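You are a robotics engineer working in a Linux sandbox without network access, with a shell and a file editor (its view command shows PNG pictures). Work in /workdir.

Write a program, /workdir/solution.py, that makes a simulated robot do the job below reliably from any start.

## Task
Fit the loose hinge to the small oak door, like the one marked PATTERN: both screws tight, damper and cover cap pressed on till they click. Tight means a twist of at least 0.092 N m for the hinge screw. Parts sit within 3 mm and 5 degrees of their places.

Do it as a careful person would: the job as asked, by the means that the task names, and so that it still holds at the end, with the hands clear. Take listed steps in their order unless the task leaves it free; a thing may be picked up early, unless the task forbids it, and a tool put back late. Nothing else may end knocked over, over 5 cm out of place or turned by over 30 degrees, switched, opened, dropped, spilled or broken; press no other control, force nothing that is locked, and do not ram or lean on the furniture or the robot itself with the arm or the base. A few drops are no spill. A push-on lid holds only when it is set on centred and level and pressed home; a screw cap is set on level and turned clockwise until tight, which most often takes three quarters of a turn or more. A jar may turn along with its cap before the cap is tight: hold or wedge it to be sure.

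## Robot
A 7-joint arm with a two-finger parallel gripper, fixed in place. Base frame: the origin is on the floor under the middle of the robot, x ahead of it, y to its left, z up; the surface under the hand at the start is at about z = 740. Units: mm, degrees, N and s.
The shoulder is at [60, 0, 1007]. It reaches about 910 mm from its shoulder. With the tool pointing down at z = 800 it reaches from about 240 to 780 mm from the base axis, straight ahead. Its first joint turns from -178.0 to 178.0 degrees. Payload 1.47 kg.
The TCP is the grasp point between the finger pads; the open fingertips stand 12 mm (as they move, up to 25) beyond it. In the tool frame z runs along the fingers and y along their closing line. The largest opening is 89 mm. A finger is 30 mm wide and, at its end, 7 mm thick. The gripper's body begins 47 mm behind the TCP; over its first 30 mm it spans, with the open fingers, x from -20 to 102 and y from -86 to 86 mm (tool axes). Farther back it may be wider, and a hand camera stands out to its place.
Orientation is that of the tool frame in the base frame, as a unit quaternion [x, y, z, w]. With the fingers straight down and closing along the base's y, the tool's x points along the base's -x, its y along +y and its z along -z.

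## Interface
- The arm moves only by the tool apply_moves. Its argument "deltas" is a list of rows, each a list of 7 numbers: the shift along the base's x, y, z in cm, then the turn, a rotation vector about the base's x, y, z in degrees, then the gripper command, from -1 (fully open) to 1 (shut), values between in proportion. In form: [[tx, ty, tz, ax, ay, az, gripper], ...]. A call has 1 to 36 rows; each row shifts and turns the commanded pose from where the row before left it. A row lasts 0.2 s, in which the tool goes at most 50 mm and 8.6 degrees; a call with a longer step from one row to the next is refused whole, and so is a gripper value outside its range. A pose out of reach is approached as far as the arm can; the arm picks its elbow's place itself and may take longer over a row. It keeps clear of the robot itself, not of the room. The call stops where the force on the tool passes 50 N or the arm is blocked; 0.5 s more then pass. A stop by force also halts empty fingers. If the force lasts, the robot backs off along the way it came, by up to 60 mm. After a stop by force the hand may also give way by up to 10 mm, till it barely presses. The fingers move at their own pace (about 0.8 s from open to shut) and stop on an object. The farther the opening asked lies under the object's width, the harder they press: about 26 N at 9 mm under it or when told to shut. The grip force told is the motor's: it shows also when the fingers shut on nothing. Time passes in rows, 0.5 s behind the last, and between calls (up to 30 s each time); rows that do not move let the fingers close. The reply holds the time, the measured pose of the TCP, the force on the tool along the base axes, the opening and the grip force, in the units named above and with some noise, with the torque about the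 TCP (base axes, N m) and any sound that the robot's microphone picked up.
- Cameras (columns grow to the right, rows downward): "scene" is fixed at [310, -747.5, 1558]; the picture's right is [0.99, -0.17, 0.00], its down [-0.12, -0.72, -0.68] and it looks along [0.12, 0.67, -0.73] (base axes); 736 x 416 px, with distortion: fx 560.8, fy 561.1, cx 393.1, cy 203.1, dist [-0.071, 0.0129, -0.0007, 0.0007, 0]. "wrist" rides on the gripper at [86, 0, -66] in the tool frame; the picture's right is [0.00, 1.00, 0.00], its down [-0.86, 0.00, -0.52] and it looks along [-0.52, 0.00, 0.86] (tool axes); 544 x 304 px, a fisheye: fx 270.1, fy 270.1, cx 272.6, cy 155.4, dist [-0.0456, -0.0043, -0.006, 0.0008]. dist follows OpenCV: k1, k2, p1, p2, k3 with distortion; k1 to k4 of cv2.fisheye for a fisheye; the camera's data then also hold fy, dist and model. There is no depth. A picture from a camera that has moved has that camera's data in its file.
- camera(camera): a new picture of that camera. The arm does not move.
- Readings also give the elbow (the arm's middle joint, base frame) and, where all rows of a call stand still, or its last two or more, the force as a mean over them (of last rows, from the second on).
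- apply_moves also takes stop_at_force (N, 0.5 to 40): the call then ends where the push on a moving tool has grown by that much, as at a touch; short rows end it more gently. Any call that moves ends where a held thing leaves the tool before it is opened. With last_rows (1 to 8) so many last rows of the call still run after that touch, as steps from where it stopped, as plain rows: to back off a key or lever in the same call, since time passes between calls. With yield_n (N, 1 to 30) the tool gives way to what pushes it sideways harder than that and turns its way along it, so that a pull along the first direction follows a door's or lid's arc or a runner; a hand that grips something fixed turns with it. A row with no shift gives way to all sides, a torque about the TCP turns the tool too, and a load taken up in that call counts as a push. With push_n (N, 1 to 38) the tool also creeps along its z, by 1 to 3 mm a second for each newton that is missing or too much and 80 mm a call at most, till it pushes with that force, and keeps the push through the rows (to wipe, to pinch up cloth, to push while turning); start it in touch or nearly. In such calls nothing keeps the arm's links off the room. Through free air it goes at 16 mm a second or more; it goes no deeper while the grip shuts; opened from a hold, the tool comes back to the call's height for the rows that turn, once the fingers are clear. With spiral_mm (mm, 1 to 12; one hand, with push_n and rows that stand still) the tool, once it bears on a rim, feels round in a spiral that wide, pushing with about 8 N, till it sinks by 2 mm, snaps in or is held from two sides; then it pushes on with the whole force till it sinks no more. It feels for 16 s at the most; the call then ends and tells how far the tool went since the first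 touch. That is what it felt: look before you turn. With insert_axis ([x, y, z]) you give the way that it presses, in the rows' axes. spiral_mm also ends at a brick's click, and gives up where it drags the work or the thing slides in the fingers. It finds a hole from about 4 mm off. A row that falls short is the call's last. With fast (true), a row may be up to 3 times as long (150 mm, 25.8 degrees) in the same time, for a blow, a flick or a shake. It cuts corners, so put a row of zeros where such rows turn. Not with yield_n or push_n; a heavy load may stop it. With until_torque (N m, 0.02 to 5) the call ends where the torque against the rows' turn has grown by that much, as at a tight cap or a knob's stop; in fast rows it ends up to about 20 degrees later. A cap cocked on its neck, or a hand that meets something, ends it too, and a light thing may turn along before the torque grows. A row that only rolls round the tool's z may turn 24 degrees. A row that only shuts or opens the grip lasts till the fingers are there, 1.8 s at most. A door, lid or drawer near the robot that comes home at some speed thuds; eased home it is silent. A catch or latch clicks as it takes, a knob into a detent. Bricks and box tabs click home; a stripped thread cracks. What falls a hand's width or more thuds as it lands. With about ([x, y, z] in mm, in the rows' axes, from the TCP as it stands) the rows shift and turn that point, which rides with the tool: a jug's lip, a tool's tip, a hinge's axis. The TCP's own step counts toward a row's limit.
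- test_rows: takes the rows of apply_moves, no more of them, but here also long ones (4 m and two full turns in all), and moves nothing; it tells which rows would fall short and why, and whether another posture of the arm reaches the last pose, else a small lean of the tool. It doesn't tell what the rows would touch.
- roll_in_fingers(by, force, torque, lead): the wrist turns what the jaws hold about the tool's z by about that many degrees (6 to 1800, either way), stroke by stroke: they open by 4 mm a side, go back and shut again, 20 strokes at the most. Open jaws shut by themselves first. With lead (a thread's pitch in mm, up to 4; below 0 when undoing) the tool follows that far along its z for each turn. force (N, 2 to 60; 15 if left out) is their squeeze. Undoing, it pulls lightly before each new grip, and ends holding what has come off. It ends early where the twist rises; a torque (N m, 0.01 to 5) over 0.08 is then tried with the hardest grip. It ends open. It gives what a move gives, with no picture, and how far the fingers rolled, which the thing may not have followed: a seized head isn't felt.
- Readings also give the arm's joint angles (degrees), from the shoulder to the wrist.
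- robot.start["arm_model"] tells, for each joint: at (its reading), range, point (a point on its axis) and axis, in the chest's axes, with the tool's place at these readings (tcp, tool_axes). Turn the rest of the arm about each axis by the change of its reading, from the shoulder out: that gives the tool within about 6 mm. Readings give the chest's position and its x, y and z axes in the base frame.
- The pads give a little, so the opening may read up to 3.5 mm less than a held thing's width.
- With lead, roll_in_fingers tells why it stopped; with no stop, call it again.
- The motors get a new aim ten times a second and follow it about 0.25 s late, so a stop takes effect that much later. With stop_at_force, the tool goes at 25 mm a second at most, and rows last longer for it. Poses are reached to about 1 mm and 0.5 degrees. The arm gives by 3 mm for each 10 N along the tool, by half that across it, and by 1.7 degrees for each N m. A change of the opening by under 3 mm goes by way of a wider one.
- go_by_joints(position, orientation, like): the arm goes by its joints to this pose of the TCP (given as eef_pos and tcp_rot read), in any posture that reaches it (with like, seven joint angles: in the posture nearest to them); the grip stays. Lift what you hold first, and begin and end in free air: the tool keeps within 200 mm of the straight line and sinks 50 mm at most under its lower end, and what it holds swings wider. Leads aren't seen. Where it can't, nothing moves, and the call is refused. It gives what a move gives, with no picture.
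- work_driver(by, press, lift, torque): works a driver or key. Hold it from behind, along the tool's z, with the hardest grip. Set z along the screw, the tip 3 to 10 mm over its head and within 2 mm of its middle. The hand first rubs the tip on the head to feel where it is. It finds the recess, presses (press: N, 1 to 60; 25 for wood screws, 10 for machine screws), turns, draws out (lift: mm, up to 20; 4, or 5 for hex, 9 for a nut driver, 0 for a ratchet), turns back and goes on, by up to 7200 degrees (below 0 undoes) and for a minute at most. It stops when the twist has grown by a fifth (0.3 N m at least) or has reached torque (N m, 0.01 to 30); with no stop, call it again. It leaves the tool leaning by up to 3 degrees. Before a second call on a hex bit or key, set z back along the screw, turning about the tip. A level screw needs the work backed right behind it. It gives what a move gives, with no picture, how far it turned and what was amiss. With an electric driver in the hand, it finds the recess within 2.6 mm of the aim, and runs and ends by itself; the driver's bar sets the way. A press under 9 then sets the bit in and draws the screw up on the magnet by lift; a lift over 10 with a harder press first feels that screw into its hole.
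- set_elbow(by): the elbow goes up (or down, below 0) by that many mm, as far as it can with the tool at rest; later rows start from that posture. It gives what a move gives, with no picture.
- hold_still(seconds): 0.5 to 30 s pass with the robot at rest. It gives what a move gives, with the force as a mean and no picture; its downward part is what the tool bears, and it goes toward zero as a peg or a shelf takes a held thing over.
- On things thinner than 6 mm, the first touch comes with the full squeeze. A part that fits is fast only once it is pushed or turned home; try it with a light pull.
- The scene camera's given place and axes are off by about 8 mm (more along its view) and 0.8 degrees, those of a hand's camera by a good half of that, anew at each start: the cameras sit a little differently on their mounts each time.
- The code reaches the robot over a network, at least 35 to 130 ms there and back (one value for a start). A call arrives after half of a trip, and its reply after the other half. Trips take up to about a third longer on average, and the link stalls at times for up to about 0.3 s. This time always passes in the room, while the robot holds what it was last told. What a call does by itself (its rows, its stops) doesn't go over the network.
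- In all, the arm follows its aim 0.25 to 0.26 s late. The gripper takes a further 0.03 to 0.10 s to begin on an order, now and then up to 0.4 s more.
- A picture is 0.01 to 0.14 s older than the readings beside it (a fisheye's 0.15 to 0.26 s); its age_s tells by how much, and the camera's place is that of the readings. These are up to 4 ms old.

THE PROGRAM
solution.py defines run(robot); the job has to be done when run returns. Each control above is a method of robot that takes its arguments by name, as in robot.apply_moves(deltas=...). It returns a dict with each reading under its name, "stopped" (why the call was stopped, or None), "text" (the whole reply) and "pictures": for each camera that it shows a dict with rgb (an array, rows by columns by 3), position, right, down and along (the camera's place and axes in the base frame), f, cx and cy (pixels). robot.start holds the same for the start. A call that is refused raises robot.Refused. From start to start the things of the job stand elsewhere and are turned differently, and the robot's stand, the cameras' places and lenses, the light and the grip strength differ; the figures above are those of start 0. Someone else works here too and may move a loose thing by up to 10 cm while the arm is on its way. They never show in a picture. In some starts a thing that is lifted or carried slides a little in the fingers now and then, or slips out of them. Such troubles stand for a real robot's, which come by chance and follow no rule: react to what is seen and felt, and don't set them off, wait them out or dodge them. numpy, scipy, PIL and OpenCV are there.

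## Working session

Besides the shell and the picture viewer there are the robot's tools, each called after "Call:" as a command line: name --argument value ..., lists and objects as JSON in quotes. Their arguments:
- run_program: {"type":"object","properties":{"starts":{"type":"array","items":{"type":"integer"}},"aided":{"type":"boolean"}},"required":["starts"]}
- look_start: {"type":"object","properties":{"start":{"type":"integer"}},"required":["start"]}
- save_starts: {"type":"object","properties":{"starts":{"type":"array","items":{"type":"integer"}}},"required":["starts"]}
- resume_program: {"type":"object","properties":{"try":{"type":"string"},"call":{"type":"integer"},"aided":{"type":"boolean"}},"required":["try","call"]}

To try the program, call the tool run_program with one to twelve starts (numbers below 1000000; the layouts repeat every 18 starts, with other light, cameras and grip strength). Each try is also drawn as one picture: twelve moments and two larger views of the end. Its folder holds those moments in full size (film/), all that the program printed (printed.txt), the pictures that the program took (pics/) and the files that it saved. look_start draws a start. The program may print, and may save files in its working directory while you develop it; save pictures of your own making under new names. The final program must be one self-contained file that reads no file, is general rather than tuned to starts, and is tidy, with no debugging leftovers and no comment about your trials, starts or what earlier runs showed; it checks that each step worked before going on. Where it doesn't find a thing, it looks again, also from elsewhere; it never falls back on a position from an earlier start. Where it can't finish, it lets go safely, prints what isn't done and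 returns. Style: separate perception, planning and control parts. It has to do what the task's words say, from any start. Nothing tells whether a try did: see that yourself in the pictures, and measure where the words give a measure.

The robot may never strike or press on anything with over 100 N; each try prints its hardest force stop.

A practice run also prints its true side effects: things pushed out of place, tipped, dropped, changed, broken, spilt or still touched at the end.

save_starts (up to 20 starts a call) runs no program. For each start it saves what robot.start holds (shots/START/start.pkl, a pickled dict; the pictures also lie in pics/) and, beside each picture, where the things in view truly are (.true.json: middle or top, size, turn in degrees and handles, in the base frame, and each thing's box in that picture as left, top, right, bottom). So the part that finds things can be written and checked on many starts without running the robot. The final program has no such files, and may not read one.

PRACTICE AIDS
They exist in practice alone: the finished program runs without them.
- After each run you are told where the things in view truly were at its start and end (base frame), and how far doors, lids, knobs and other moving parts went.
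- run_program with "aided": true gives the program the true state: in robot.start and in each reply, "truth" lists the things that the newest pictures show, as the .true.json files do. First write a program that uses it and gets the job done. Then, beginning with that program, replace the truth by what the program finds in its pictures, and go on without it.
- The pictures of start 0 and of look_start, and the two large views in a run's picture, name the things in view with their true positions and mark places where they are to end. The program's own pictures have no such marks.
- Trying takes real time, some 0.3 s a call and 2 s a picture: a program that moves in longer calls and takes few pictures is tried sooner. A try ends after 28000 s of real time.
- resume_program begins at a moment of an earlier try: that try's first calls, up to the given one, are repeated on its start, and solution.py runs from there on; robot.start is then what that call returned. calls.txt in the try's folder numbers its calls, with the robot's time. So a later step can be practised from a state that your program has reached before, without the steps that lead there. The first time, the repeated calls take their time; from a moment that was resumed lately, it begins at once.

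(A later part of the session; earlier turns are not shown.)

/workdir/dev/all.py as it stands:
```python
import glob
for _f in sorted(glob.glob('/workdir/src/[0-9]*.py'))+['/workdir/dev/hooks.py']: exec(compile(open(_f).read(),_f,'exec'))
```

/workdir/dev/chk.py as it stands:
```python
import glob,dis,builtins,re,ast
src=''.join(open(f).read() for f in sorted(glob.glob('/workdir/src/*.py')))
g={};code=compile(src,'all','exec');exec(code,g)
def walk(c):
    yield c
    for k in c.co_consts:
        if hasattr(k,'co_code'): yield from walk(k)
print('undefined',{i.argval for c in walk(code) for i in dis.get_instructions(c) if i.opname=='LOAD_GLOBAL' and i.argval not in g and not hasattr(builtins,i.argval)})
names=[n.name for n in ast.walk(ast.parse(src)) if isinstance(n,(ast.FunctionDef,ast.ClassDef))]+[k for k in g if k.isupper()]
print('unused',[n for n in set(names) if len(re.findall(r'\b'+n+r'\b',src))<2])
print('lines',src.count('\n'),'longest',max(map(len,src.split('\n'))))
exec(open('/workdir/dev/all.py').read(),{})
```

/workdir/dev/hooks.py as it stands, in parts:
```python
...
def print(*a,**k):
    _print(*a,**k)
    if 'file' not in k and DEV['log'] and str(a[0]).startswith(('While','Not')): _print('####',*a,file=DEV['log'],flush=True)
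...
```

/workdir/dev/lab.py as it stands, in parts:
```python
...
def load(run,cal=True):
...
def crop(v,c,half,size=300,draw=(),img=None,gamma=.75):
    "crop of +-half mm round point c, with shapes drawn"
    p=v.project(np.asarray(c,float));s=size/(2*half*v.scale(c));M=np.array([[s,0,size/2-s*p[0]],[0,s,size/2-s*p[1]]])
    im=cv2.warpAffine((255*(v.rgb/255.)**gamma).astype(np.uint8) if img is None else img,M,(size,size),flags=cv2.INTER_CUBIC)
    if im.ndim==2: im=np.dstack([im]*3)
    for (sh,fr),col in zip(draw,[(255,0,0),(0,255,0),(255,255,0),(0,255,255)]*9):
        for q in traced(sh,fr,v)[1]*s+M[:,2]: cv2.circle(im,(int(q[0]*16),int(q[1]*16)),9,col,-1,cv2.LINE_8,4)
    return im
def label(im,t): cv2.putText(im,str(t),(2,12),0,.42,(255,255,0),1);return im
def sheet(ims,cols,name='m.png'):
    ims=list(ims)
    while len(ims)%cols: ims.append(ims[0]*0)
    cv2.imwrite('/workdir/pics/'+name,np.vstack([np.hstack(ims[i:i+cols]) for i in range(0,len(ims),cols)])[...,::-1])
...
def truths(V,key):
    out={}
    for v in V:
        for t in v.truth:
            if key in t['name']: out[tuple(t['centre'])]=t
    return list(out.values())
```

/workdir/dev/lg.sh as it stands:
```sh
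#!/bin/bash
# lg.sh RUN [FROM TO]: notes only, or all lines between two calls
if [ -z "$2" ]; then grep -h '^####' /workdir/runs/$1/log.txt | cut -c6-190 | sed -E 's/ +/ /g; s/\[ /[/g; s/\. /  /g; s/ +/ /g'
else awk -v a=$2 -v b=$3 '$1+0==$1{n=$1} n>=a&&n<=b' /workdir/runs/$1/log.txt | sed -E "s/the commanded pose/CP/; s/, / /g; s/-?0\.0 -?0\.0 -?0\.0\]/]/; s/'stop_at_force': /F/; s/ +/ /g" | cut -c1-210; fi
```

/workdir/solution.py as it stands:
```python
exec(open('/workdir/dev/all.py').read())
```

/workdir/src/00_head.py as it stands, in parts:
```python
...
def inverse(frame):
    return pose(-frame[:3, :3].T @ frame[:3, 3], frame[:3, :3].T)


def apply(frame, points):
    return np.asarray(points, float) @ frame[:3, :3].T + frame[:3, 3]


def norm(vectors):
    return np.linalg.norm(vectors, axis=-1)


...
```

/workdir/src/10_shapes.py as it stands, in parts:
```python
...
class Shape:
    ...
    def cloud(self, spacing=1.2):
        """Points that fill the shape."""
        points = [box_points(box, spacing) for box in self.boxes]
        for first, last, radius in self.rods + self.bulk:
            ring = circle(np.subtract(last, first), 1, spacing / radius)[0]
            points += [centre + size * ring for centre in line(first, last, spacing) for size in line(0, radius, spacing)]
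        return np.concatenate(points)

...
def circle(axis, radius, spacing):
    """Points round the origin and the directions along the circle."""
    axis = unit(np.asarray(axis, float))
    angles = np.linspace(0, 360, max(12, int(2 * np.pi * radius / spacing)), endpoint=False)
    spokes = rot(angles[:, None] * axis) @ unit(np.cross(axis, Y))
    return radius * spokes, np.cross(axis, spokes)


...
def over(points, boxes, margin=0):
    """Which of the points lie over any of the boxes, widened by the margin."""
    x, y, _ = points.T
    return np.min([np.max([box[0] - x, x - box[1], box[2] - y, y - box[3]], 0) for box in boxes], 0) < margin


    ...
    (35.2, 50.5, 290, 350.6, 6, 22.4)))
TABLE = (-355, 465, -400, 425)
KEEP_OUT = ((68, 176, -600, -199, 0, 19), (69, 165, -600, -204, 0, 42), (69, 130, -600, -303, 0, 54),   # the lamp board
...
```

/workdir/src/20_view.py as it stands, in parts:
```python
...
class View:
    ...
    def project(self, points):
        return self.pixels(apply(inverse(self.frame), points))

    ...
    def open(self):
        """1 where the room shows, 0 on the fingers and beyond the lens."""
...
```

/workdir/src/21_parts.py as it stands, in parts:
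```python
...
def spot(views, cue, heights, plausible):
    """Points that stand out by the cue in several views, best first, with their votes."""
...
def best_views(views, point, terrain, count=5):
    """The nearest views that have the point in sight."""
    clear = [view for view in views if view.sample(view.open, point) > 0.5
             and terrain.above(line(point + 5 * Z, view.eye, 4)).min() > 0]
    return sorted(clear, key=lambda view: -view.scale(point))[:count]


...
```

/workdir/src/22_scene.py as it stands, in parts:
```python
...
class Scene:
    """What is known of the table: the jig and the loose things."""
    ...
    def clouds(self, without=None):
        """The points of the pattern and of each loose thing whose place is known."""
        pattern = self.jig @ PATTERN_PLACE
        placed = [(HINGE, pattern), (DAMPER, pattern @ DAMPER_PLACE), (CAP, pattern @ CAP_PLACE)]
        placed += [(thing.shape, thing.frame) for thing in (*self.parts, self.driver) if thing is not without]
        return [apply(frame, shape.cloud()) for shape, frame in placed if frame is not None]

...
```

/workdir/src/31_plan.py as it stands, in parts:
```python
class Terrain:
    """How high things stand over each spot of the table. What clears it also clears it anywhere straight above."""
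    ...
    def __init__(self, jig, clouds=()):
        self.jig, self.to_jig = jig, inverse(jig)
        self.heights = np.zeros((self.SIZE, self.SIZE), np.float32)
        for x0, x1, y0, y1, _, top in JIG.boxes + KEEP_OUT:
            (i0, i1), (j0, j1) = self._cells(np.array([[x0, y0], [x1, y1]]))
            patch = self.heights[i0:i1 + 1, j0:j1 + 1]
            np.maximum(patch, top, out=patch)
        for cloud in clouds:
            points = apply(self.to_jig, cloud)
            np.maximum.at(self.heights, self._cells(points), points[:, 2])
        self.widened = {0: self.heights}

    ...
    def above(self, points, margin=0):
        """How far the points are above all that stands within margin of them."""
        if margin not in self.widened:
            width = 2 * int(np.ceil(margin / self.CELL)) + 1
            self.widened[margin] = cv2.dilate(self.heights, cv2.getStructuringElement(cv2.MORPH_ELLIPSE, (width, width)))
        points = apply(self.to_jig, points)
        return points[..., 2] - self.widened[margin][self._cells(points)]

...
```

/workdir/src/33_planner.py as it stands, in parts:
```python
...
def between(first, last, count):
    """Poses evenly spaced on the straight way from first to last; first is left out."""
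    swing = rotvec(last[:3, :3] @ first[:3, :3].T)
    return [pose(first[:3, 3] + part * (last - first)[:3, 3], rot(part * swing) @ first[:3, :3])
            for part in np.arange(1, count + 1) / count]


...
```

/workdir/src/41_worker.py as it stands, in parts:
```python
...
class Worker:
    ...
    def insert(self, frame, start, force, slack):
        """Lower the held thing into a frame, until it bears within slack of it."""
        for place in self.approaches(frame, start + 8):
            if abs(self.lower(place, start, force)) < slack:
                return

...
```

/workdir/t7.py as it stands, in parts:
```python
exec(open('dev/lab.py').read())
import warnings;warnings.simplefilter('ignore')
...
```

```bash
cd /workdir && dev/lg.sh 033_start1 | sed -n '1,/first screw/p' | grep -v "grip hinge None" | awk 'NR<16 || /While|grip|shows/ || NR>178' | cut -c1-150 | tail -60; cat > /tmp/a.py <<'E'
exec(open('dev/lab.py').read())
V,jig=load('runs/033_start1')
ims=[];last=None
for v in V:
    t=[t for t in v.truth if 'loose' in t['name']]
    if t and (last is None or norm(np.subtract(t[0]['centre'],last))>3):
        last=t[0]['centre'];n=0;print(v.p['call'],apply(inverse(jig),last),t[0]['tilt'],t[0]['yaw'])
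    if t and n<4 and 62<v.p['call']<1835 and norm(v.eye-last)<230 and norm(v.project(np.array(last))-v.centre)<90:
        n+=1;ims.append(label(crop(v,last,75,320),v.p['call']))
sheet(ims[:12],4)
E
python3 /tmp/a.py
```

```text
[45] == seat the hinge clock 79.6 real 83
[54] examine hinge at [55 323 21.] 1.90 [-40.5 -2 1 ] mid [55.2 322.5 21.4] true [55 324 22.] yaw -130 tilt 3
[54] grip hinge (array([-42., 0., 34., 0., 0., -0.]), 18, 16, 6)
[58] shows hinge True 1.11 mid [55.2 322.5 21.4] true [55 324 22.] yaw -130 tilt 3
While trying to seat the hinge: it slipped out of the fingers.
[75] examine hinge at [53 137 35.] 0.79 [1.9 -28.6 -8.4] mid [84.2 160.5 41 ] true [50 210.2 42 ] yaw -134 tilt 14
[87] cands hinge 0.98 [-63 -109 7.] 0.88 [-54 -62 4.] 0.71 [14 305 -9.] 0.71 [-40 -118 12.]
[98] examine hinge at [-63 -109 7.] none true [50 210.2 42 ] yaw -134 tilt 14
[107] examine hinge at [-54 -62 4.] 0.68 [-177.9 7.8 13.5] mid [-55.7 -117.3 0.2] true [50 210.2 42 ] yaw -134 tilt 14
[137] cands hinge 0.58 [51 211 53.] 0.57 [14 302 -6.] 0.52 [108 209 36.] 0.47 [-76 -207 22.]
[148] examine hinge at [51 211 53.] 1.07 [82.7 12 -18.1] mid [104 209.2 29.4] true [50 210.2 42 ] yaw -134 tilt 14
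[157] examine hinge at [14 302 -6.] 0.67 [173.6 -29.3 18 ] mid [-11.3 245.9 8.4] true [50 210.2 42 ] yaw -134 tilt 14
[166] examine hinge at [108 209 36.] 0.49 [91.2 9.6 10.4] mid [92.6 208.9 32.7] true [50 210.2 42 ] yaw -134 tilt 14
[179] examine hinge at [-76 -207 22.] none true [50 210.2 42 ] yaw -134 tilt 14
[209] cands hinge 0.70 [12 298 -2.] 0.54 [-36 -116 41.] 0.50 [110 203 32.] 0.48 [-4 -124 12.]
[254] grip hinge (array([-51.2, 0 , 36.2, 180 , 10 , 0 ]), 18, 16, 20)
[260] shows hinge False 0.04 mid [104 209.2 29.4] true [50.7 210.9 42 ] yaw -135 tilt 14
While trying to seat the hinge: the hinge is no longer where it was.
While trying to seat the hinge: the hinge cannot be gripped where it is.
While trying to seat the hinge: the hinge cannot be gripped where it is.
[1028] grip hinge (array([-42 , 5.8, 33.4, 180 , 0 , 12 ]), 18, 16, 24)
[1032] shows hinge False 0.03 mid [93.6 207.7 32.3] true [50.7 210.9 42 ] yaw -135 tilt 14
While trying to seat the hinge: the hinge is no longer where it was.
[1405] grip hinge (array([-51.2, 0 , 36.2, 180 , 10 , 0 ]), 18, 16, 20)
[1409] shows hinge False 0.06 mid [104.3 208.9 29.7] true [50.7 210.9 42 ] yaw -135 tilt 14
While trying to seat the hinge: the hinge is no longer where it was.
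[1787] grip hinge (array([-51.2, 0 , 36.2, 180 , 10 , 0 ]), 18, 16, 20)
[1791] shows hinge False 0.06 mid [104.3 209.1 29.4] true [47.9 215.1 42 ] yaw -132 tilt 15
While trying to seat the hinge: the hinge is no longer where it was.
[1833] grip hinge (array([-42., 0., 31., 0., 0., -0.]), 18, 16, 0)
[1837] shows hinge True 0.99 mid [44.2 208.9 41.8] true [43.6 209.5 42 ] yaw -134 tilt 15
[1843] shows hinge True 1.14 mid [-35.1 -0.3 58.7] true [-35.6 -1.2 59 ] yaw -90 tilt 1
4 [ 54.95 324.    22.03] 3 -85.0
69 [ 49.97 210.16  42.03] 14 -89.0
1791 [ 47.85 215.11  42.03] 15 -87.0
1795 [ 43.61 209.46  42.03] 15 -89.0
1843 [-35.64  -1.24  59.03] 1 -45.0
1851 [-36.35   0.88  36.03] 0 -45.0
```

View /workdir/pics/m.png

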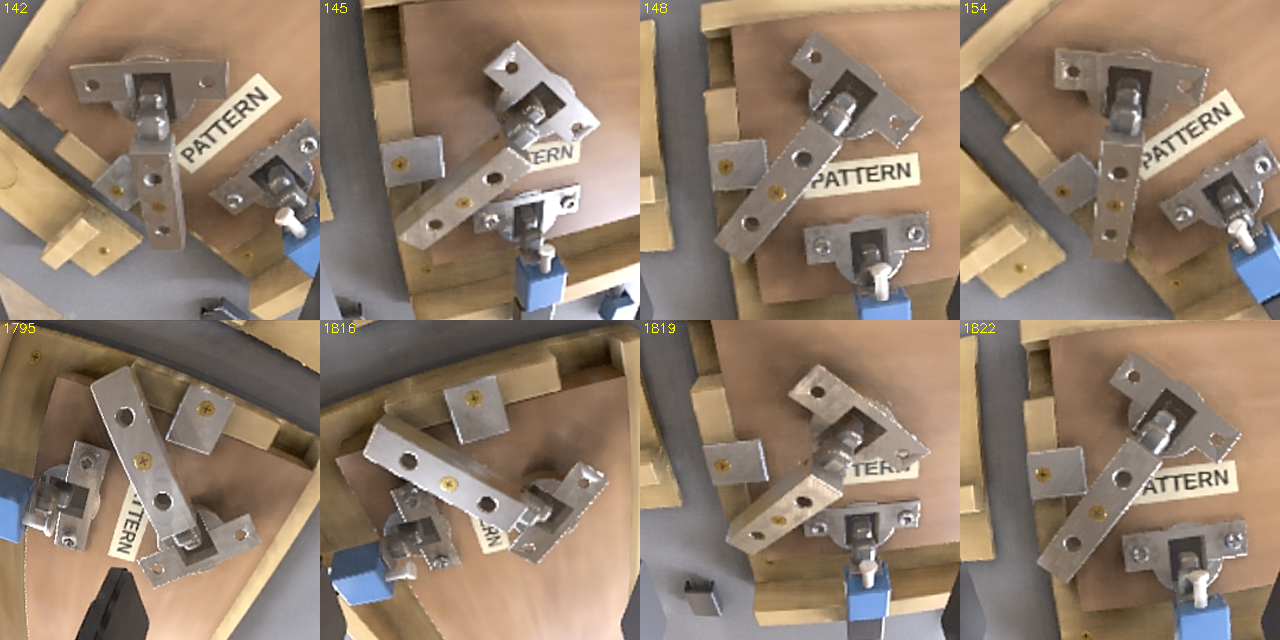

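```bash
cd /workdir && cat > /tmp/e.py <<'E'
import sys;sys.path.insert(0,'dev');from ed import *
between('22','    def candidates','def shows','''    def sightings(self, thing, views, bare, known):
        """Points where these views may show the thing, best first, with their votes."""
        (low, high), glinting = thing.cue_heights, thing.cue is glint_cue

        def plausible(points):
            local, height = apply(inverse(self.jig), points), bare.above(points)
            missed = sum(norm((points - miss)[:, :2]) < 15 for miss in self.misses)
            apart = known.above(points, 4) >= np.minimum(bare.above(points, 4), high if glinting else low)
            return (over(local, [TABLE], -8) & ~over(local, KEEP_OUT + CLAMPS * glinting, 4)
                    & (low <= height) & (height <= high) & apart & (missed < 2))

        return spot(views, thing.cue, self.jig[2, 3] + np.arange(low, high + 40, 2.0), plausible)

    def candidates(self, thing, views, count, near=None):
        """The evidence and the frame for each of the thing's best sightings, all over or near a point; the best first."""
        bare, known, results = Terrain(self.jig), Terrain(self.jig, self.clouds(thing)), []
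        sightings = [(point, vote) for point, vote in self.sightings(thing, views, bare, known)
                     if near is None or norm((point - near)[:2]) < 20 + thing.shape.size / 3]
        for point, vote in sightings[:count]:
            if clear := best_views(views, point, known):
                score, frame = thing.fit(clear, point, point[2] - bare.above(point))
                if np.mean(known.above(apply(frame, thing.shape.cloud())) < -2) < 0.25:
                    results.append((score + vote, frame))
        return sorted(results, key=score_of, reverse=True)


''')
E
python3 /tmp/e.py; python3 dev/chk.py; cat > dev/t8.py <<'E'
exec(open('/workdir/dev/lab.py').read())
from multiprocessing import Pool
KEY={'hinge':'loose','screw':'hinge screw'}
def one(d):
    V,jig=load(d);V=V[:14];sc=Scene(jig);o=[]
    for th in sc.parts:
        cs=sc.candidates(th,V,3);th.frame=next((f for _,f in cs),None);ts=truths(V,KEY.get(th.shape.name,th.shape.name))
        o.append(th.shape.name[:3]+' '+' '.join('%.2f%s'%(e,'' if min(norm(apply(f,th.shape.middle)-t['centre']) for t in ts)<20 else '!'+str(apply(inverse(jig)@f,th.shape.middle).round().astype(int)[:2])) for e,f in cs[:1 if th.shape is not SCREW else 2]))
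    return d[5:]+' '+' | '.join(o)
if __name__=='__main__':
    cv2.setNumThreads(1)
    for r in Pool(4).imap(one,sum([sorted(glob.glob('runs/'+a)) for a in sys.argv[1:]],[])): print(r)
E
nproc; OMP_NUM_THREADS=1 timeout 550 python3 dev/t8.py '029_*' '032_start1*'
```

```text
undefined set()
unused []
lines 1785 longest 137
2
029_start0 hin 1.58 | dam 1.42 | cov 1.57 | scr 1.44 1.37 | scr 1.37 0.67![-163  166]
029_start10 hin 1.61 | dam 1.31 | cov 1.51 | scr 1.39 1.28 | scr 1.28 1.02![ -8 207]
029_start11 hin 1.04 | dam 1.53 | cov 1.54 | scr 1.47 1.35 | scr 1.35 0.58![465 421]
029_start12 hin 1.50 | dam 1.31 | cov 1.54 | scr 1.88 1.83 | scr 1.83
029_start2 hin 1.55 | dam 1.47 | cov 1.63 | scr 1.84 1.13 | scr 1.13
029_start3 hin 1.89 | dam 1.28 | cov 1.37 | scr 1.87 1.46 | scr 1.46
029_start4 hin 1.63 | dam 1.45 | cov 1.42 | scr 2.05 1.80 | scr 1.80 1.21
029_start5 hin 1.83 | dam 1.49 | cov 1.58 | scr 1.87 1.56 | scr 1.56
029_start6 hin 1.82 | dam 1.42 | cov 1.55 | scr 1.54 1.48 | scr 1.48
029_start7 hin 1.86 | dam 1.10 | cov 1.16 | scr 1.98 1.87 | scr 1.87
029_start8 hin 1.15 | dam 1.45 | cov 1.28 | scr 1.73 1.53 | scr 1.53
029_start9 hin 1.54 | dam 1.50 | cov 1.57 | scr 1.50 1.05 | scr 1.05
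032_start1 hin 1.16 | dam 1.49 | cov 1.57 | scr 1.67 1.49 | scr 1.49 0.65
032_start13 hin 1.16 | dam 1.50 | cov 1.58 | scr 1.88 1.52 | scr 1.52
032_start14 hin 1.28 | dam 1.21 | cov 1.69 | scr 1.89 1.54 | scr 1.54
032_start15 hin 1.26 | dam 1.41 | cov 1.40 | scr 1.82 1.64 | scr 1.64
032_start16 hin 1.60 | dam 1.36 | cov 1.45 | scr 1.79 1.44 | scr 1.44 0.81
032_start17 hin 1.87 | dam 1.23 | cov 1.54 | scr 1.69 1.60 | scr 1.60 0.94
```

```bash
cd /workdir && cat > /tmp/e.py <<'E'
import sys;sys.path.insert(0,'dev');from ed import *
sub('10','TABLE = (','CUP_RADIUS, CUP_FLOOR = 17.5, 19\nTABLE = (')
sub('31','''        for cloud in clouds:''','''        cv2.circle(self.heights, (self.SIZE // 2,) * 2, round(CUP_RADIUS / self.CELL), CUP_FLOOR, -1)
        for cloud in clouds:''')
E
python3 /tmp/e.py; python3 dev/chk.py; cat > /tmp/a.py <<'E'
exec(open('dev/lab.py').read())
V,jig=load('runs/033_start1')
sc=Scene(jig)
for t,f in zip(sc.screws,SCREW_PLACES): t.frame=jig@f
k=Terrain(jig,sc.clouds(sc.driver))
print(np.mean(k.above(apply(jig@HINGE_PLACE,HINGE.cloud()))<-2),np.mean(k.above(apply(jig@DRIVER_PLACE,DRIVER.cloud()))<-2))
for a,b,near in((76,88,None),(108,138,None),(139,149,apply(jig,(51,211,53)))):
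    print([(round(e,2),apply(inverse(jig)@f,HINGE.middle).round()) for e,f in sc.candidates(sc.hinge,[v for v in V if a<v.p['call']<b],5,near)])
E
python3 /tmp/a.py; cat src/*.py > solution.py
```

```text
undefined set()
unused []
lines 1787 longest 137
0.008571269549730061 0.034333328688673066
[(np.float64(1.64), array([ 50., 210.,  42.])), (np.float64(0.98), array([ -63., -109.,    7.]))]
[(np.float64(1.43), array([ 50., 210.,  42.])), (np.float64(0.68), array([ 37., 223.,  37.])), (np.float64(0.52), array([108., 209.,  36.]))]
[(np.float64(1.84), array([ 50., 210.,  42.])), (np.float64(0.9), array([ 37., 223.,  38.])), (np.float64(0.67), array([ 72., 247.,  28.]))]
```

Call:
run_program --starts '[18,19,21,22,23,24,25,26,27,28,29,30]'

```text
start 18: the program ran to its end; ended at 848 s after 467 calls; force stops 0; side effects: none; picture: runs/034_start18/film.png
truly, at the start (base frame, mm): loose cup hinge middle [778.0, 46.0, 752.0], turned 144.0 degrees; hinge screw middle [442.0, -249.0, 748.0], turned -101.0 degrees; hinge screw middle [452.0, -327.0, 748.0], turned 121.0 degrees; clip-on damper middle [378.0, -204.0, 750.0], turned 170.0 degrees; hinge cover cap middle [430.0, -141.0, 746.0], turned 5.0 degrees; orange cross screwdriver middle [639.0, -455.0, 833.0], turned 0.0 degrees
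truly, at the end (base frame, mm): loose cup hinge middle [568.0, -324.0, 776.0], turned -91.0 degrees; hinge screw middle [611.0, -301.0, 768.0], turned -175.0 degrees; hinge screw middle [610.0, -349.0, 768.0], turned 123.0 degrees; clip-on damper middle [581.0, -325.0, 795.0], turned -91.0 degrees; hinge cover cap middle [534.0, -324.0, 791.0], turned -91.0 degrees; orange cross screwdriver middle [639.0, -456.0, 833.0], turned 180.0 degrees
While trying to set the first screw: the screw is no longer where it was.
The hinge is fitted.

start 19: the program ran to its end; ended at 721 s after 369 calls; force stops 0; side effects: none; picture: runs/034_start19/film.png
truly, at the start (base frame, mm): loose cup hinge middle [502.0, 500.0, 762.0], turned -85.0 degrees; hinge screw middle [696.0, 10.0, 748.0], turned -110.0 degrees; clip-on damper middle [523.0, 163.0, 750.0], turned 126.0 degrees; hinge cover cap middle [413.0, 383.0, 746.0], turned -48.0 degrees
truly, at the end (base frame, mm): loose cup hinge middle [666.0, 207.0, 776.0], turned -46.0 degrees; hinge screw middle [714.0, 220.0, 768.0], turned 9.0 degrees; hinge screw middle [680.0, 254.0, 768.0], turned -73.0 degrees; clip-on damper middle [676.0, 217.0, 795.0], turned -46.0 degrees; hinge cover cap middle [642.0, 184.0, 791.0], turned -46.0 degrees
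The hinge is fitted.

start 21: the program ran to its end; ended at 787 s after 374 calls; force stops 0; side effects: none; picture: runs/034_start21/film.png
truly, at the start (base frame, mm): loose cup hinge middle [435.0, 267.0, 751.0], turned -104.0 degrees; hinge screw middle [642.0, 261.0, 748.0], turned -17.0 degrees; hinge screw middle [723.0, 194.0, 748.0], turned -67.0 degrees; clip-on damper middle [266.0, 617.0, 750.0], turned -149.0 degrees; hinge cover cap middle [566.0, 266.0, 746.0], turned 137.0 degrees
truly, at the end (base frame, mm): loose cup hinge middle [675.0, 369.0, 776.0], turned 1.0 degrees; hinge screw middle [651.0, 411.0, 768.0], turned -76.0 degrees; hinge screw middle [699.0, 411.0, 768.0], turned -103.0 degrees; clip-on damper middle [675.0, 382.0, 795.0], turned 1.0 degrees; hinge cover cap middle [676.0, 335.0, 791.0], turned 1.0 degrees
The hinge is fitted.

start 22: the program ran to its end; ended at 1204 s after 750 calls; force stops 0; side effects: none; picture: runs/034_start22/film.png
truly, at the start (base frame, mm): loose cup hinge middle [569.0, -128.0, 754.0], turned -9.0 degrees; hinge screw middle [480.0, -367.0, 748.0], turned 34.0 degrees; hinge screw middle [455.0, -589.0, 748.0], turned -38.0 degrees; clip-on damper middle [471.0, -433.0, 750.0], turned 8.0 degrees; hinge cover cap middle [473.0, -306.0, 746.0], turned -176.0 degrees
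truly, at the end (base frame, mm): loose cup hinge middle [568.0, -375.0, 776.0], turned -90.0 degrees; hinge screw middle [610.0, -351.0, 768.0], turned 32.0 degrees; clip-on damper middle [581.0, -375.0, 795.0], turned -90.0 degrees; hinge cover cap middle [534.0, -375.0, 791.0], turned -90.0 degrees
While trying to seat the hinge: it slipped out of the fingers.
While trying to seat the hinge: the fingers did not get hold of the hinge.
While trying to set the second screw: the fingers did not get hold of the screw.
While trying to set the second screw: the fingers did not get hold of the screw.
While trying to set the second screw: the screw was not found.
The hinge is fitted.

start 23: the program ran to its end; ended at 830 s after 423 calls; force stops 0; side effects: none; picture: runs/034_start23/film.png
truly, at the start (base frame, mm): loose cup hinge middle [382.0, 490.0, 754.0], turned 46.0 degrees; hinge screw middle [693.0, 41.0, 748.0], turned 160.0 degrees; hinge screw middle [696.0, 85.0, 748.0], turned -101.0 degrees; clip-on damper middle [531.0, 180.0, 750.0], turned 17.0 degrees; hinge cover cap middle [428.0, 266.0, 746.0], turned -159.0 degrees; orange cross screwdriver middle [738.0, 236.0, 833.0], turned 45.0 degrees; yellow plug middle [780.0, 156.0, 746.0], turned -131.0 degrees
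truly, at the end (base frame, mm): loose cup hinge middle [596.0, 278.0, 776.0], turned -46.0 degrees; hinge screw middle [643.0, 291.0, 768.0], turned 119.0 degrees; hinge screw middle [609.0, 325.0, 768.0], turned -69.0 degrees; clip-on damper middle [605.0, 287.0, 795.0], turned -46.0 degrees; hinge cover cap middle [571.0, 255.0, 791.0], turned -46.0 degrees; orange cross screwdriver middle [737.0, 237.0, 833.0], turned -89.0 degrees; yellow plug middle [780.0, 156.0, 746.0], turned -131.0 degrees
The hinge is fitted.

start 24: the program ran to its end; ended at 892 s after 474 calls; force stops 0; side effects: none; picture: runs/034_start24/film.png
truly, at the start (base frame, mm): loose cup hinge middle [364.0, 334.0, 751.0], turned -46.0 degrees; clip-on damper middle [475.0, 643.0, 750.0], turned -69.0 degrees; hinge cover cap middle [311.0, 441.0, 746.0], turned 155.0 degrees; orange cross screwdriver middle [589.0, 145.0, 833.0], turned 0.0 degrees
truly, at the end (base frame, mm): loose cup hinge middle [518.0, 276.0, 776.0], turned -91.0 degrees; clip-on damper middle [532.0, 276.0, 795.0], turned -91.0 degrees; hinge cover cap middle [485.0, 277.0, 791.0], turned 89.0 degrees; orange cross screwdriver middle [589.0, 145.0, 833.0], turned 0.0 degrees
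While trying to set the second screw: the fingers did not get hold of the screw.
While trying to set the second screw: the screw is no longer where it was.
The hinge is fitted.

start 25: the program ran to its end; ended at 886 s after 476 calls; force stops 0; side effects: none; picture: runs/034_start25/film.png
truly, at the start (base frame, mm): loose cup hinge middle [761.0, 188.0, 751.0], turned 45.0 degrees; hinge screw middle [431.0, -199.0, 748.0], turned 139.0 degrees; clip-on damper middle [449.0, -65.0, 750.0], turned -143.0 degrees; hinge cover cap middle [524.0, 159.0, 746.0], turned -131.0 degrees
truly, at the end (base frame, mm): loose cup hinge middle [518.0, -124.0, 776.0], turned -91.0 degrees; clip-on damper middle [531.0, -125.0, 795.0], turned -91.0 degrees; hinge cover cap middle [484.0, -124.0, 791.0], turned 89.0 degrees
While trying to press the damper on: it slipped out of the fingers.
While trying to press the damper on: it slipped out of the fingers.
The hinge is fitted.

start 26: the program ran to its end; ended at 1017 s after 575 calls; force stops 0; side effects: none; picture: runs/034_start26/film.png
truly, at the start (base frame, mm): loose cup hinge middle [48.0, 646.0, 761.0], turned 170.0 degrees; hinge screw middle [281.0, 437.0, 748.0], turned 180.0 degrees; hinge screw middle [581.0, 426.0, 748.0], turned -157.0 degrees; clip-on damper middle [210.0, 484.0, 750.0], turned 27.0 degrees; hinge cover cap middle [110.0, 496.0, 746.0], turned 173.0 degrees
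truly, at the end (base frame, mm): loose cup hinge middle [375.0, 568.0, 776.0], turned 0.0 degrees; clip-on damper middle [375.0, 581.0, 795.0], turned 0.0 degrees; hinge cover cap middle [375.0, 534.0, 791.0], turned 179.0 degrees
While trying to press the damper on: it slipped out of the fingers.
While trying to press the damper on: it slipped out of the fingers.
While trying to press the cover cap on: it slipped out of the fingers.
While trying to press the cover cap on: it slipped out of the fingers.
The hinge is fitted.

start 27: the program ran to its end; ended at 703 s after 363 calls; force stops 0; side effects: none; picture: runs/034_start27/film.png
truly, at the start (base frame, mm): loose cup hinge middle [469.0, -124.0, 751.0], turned -23.0 degrees; hinge screw middle [492.0, -454.0, 748.0], turned -72.0 degrees; hinge screw middle [440.0, -196.0, 748.0], turned 167.0 degrees; clip-on damper middle [456.0, 48.0, 750.0], turned 107.0 degrees; hinge cover cap middle [552.0, 89.0, 746.0], turned 24.0 degrees; orange cross screwdriver middle [639.0, -405.0, 833.0], turned 0.0 degrees
truly, at the end (base frame, mm): loose cup hinge middle [568.0, -275.0, 776.0], turned -91.0 degrees; hinge screw middle [611.0, -299.0, 768.0], turned -105.0 degrees; hinge screw middle [611.0, -251.0, 768.0], turned -170.0 degrees; clip-on damper middle [581.0, -275.0, 795.0], turned -91.0 degrees; hinge cover cap middle [534.0, -274.0, 791.0], turned -91.0 degrees; orange cross screwdriver middle [641.0, -406.0, 833.0], turned 0.0 degrees
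The hinge is fitted.

start 28: the program ran to its end; ended at 951 s after 518 calls; force stops 0; side effects: none; picture: runs/034_start28/film.png
truly, at the start (base frame, mm): loose cup hinge middle [352.0, -51.0, 751.0], turned -33.0 degrees; hinge screw middle [395.0, -155.0, 748.0], turned -116.0 degrees; hinge screw middle [637.0, -317.0, 748.0], turned -38.0 degrees; clip-on damper middle [417.0, 163.0, 750.0], turned -32.0 degrees; hinge cover cap middle [486.0, 184.0, 746.0], turned -177.0 degrees; orange cross screwdriver middle [589.0, -305.0, 833.0], turned 0.0 degrees; yellow plug middle [562.0, -391.0, 746.0], turned -176.0 degrees; red plug middle [563.0, -450.0, 746.0], turned -135.0 degrees
truly, at the end (base frame, mm): loose cup hinge middle [518.0, -174.0, 776.0], turned -91.0 degrees; hinge screw middle [560.0, -151.0, 768.0], turned -94.0 degrees; hinge screw middle [561.0, -199.0, 768.0], turned -100.0 degrees; clip-on damper middle [531.0, -175.0, 795.0], turned -91.0 degrees; hinge cover cap middle [484.0, -174.0, 791.0], turned -91.0 degrees; orange cross screwdriver middle [592.0, -307.0, 833.0], turned 45.0 degrees; yellow plug middle [562.0, -391.0, 746.0], turned -176.0 degrees; red plug middle [563.0, -450.0, 746.0], turned -135.0 degrees
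While trying to set the second screw: it slipped out of the fingers.
While trying to set the second screw: it slipped out of the fingers.
While trying to set the second screw: it slipped out of the fingers.
While trying to press the damper on: the damper is no longer where it was.
The hinge is fitted.

start 29: the program ran to its end; ended at 983 s after 517 calls; force stops 2, the hardest at 54 N; side effects: none; picture: runs/034_start29/film.png
truly, at the start (base frame, mm): loose cup hinge middle [641.0, 53.0, 762.0], turned 30.0 degrees; hinge screw middle [561.0, -466.0, 748.0], turned 83.0 degrees; clip-on damper middle [394.0, -200.0, 750.0], turned 167.0 degrees; hinge cover cap middle [401.0, -108.0, 746.0], turned -116.0 degrees; orange cross screwdriver middle [639.0, -405.0, 833.0], turned 0.0 degrees
truly, at the end (base frame, mm): loose cup hinge middle [568.0, -275.0, 776.0], turned -91.0 degrees; hinge screw middle [611.0, -299.0, 768.0], turned 49.0 degrees; hinge screw middle [611.0, -251.0, 768.0], turned 74.0 degrees; clip-on damper middle [581.0, -275.0, 795.0], turned -91.0 degrees; hinge cover cap middle [534.0, -274.0, 791.0], turned 89.0 degrees
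While trying to tighten the screws: it slipped out of the fingers.
While trying to tighten the screws: it slipped out of the fingers.
While trying to tighten the screws: the arm did not get there (stopped in row 2: the force on the tool passed its limit at 50 N (the readings are from after the stop); the commanded pose is now the measured one).
While trying to tighten the screws: the arm did not get there (stopped in row 1: the force on the tool passed its limit at 54 N (the readings are from after the stop); the commanded pose is now the measured one).
The hinge is fitted.

start 30: the program ran to its end; ended at 764 s after 385 calls; force stops 0; side effects: none; picture: runs/034_start30/film.png
truly, at the start (base frame, mm): loose cup hinge middle [623.0, 222.0, 753.0], turned 28.0 degrees; hinge screw middle [397.0, -189.0, 748.0], turned 120.0 degrees; hinge screw middle [622.0, -306.0, 748.0], turned -173.0 degrees; clip-on damper middle [432.0, 8.0, 750.0], turned 148.0 degrees; hinge cover cap middle [756.0, 160.0, 746.0], turned 14.0 degrees; orange cross screwdriver middle [589.0, -255.0, 833.0], turned 0.0 degrees; yellow plug middle [562.0, -341.0, 746.0], turned -176.0 degrees; red plug middle [563.0, -400.0, 746.0], turned -135.0 degrees; red link lead middle [505.0, -512.0, 743.0]
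truly, at the end (base frame, mm): loose cup hinge middle [518.0, -126.0, 776.0], turned -89.0 degrees; hinge screw middle [560.0, -149.0, 768.0], turned 34.0 degrees; clip-on damper middle [531.0, -125.0, 795.0], turned -89.0 degrees; hinge cover cap middle [484.0, -126.0, 791.0], turned -90.0 degrees; orange cross screwdriver middle [591.0, -255.0, 833.0], turned 0.0 degrees; yellow plug middle [562.0, -341.0, 746.0], turned -176.0 degrees; red plug middle [563.0, -400.0, 746.0], turned -135.0 degrees; red link lead middle [505.0, -512.0, 743.0]
The hinge is fitted.
```

```bash
cd /workdir && ls runs | tail -30 && ls runs/034_start29 runs/034_start29/film && cat runs/034_start29/printed.txt && wc -l solution.py src/* && cmp solution.py runs/034_start18/solution.py
```

```text
031_start3
031_start38
031_start4
031_start5
032_start1
032_start13
032_start14
032_start15
032_start16
032_start17
032_start2
032_start20
032_start3
032_start4
032_start5
033_start1
033_start3
033_start5
034_start18
034_start19
034_start21
034_start22
034_start23
034_start24
034_start25
034_start26
034_start27
034_start28
034_start29
034_start30
runs/034_start29:
calls.txt
film
film.png
pics
printed.txt
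solution.py

runs/034_start29/film:
00_0s.png
01_28s.png
02_86s.png
03_115s.png
04_161s.png
05_232s.png
06_322s.png
07_451s.png
08_633s.png
09_745s.png
10_877s.png
11_983s.png
While trying to tighten the screws: it slipped out of the fingers.
While trying to tighten the screws: it slipped out of the fingers.
While trying to tighten the screws: the arm did not get there (stopped in row 2: the force on the tool passed its limit at 50 N (the readings are from after the stop); the commanded pose is now the measured one).
While trying to tighten the screws: the arm did not get there (stopped in row 1: the force on the tool passed its limit at 54 N (the readings are from after the stop); the commanded pose is now the measured one).
The hinge is fitted.
  1787 solution.py
   102 src/00_head.py
   194 src/10_shapes.py
   222 src/20_view.py
   168 src/21_parts.py
    82 src/22_scene.py
    17 src/23_hold.py
    76 src/30_kin.py
    34 src/31_plan.py
   117 src/32_grips.py
   201 src/33_planner.py
   105 src/40_arm.py
   259 src/41_worker.py
   201 src/50_job.py
     9 src/90_run.py
  3574 total
```

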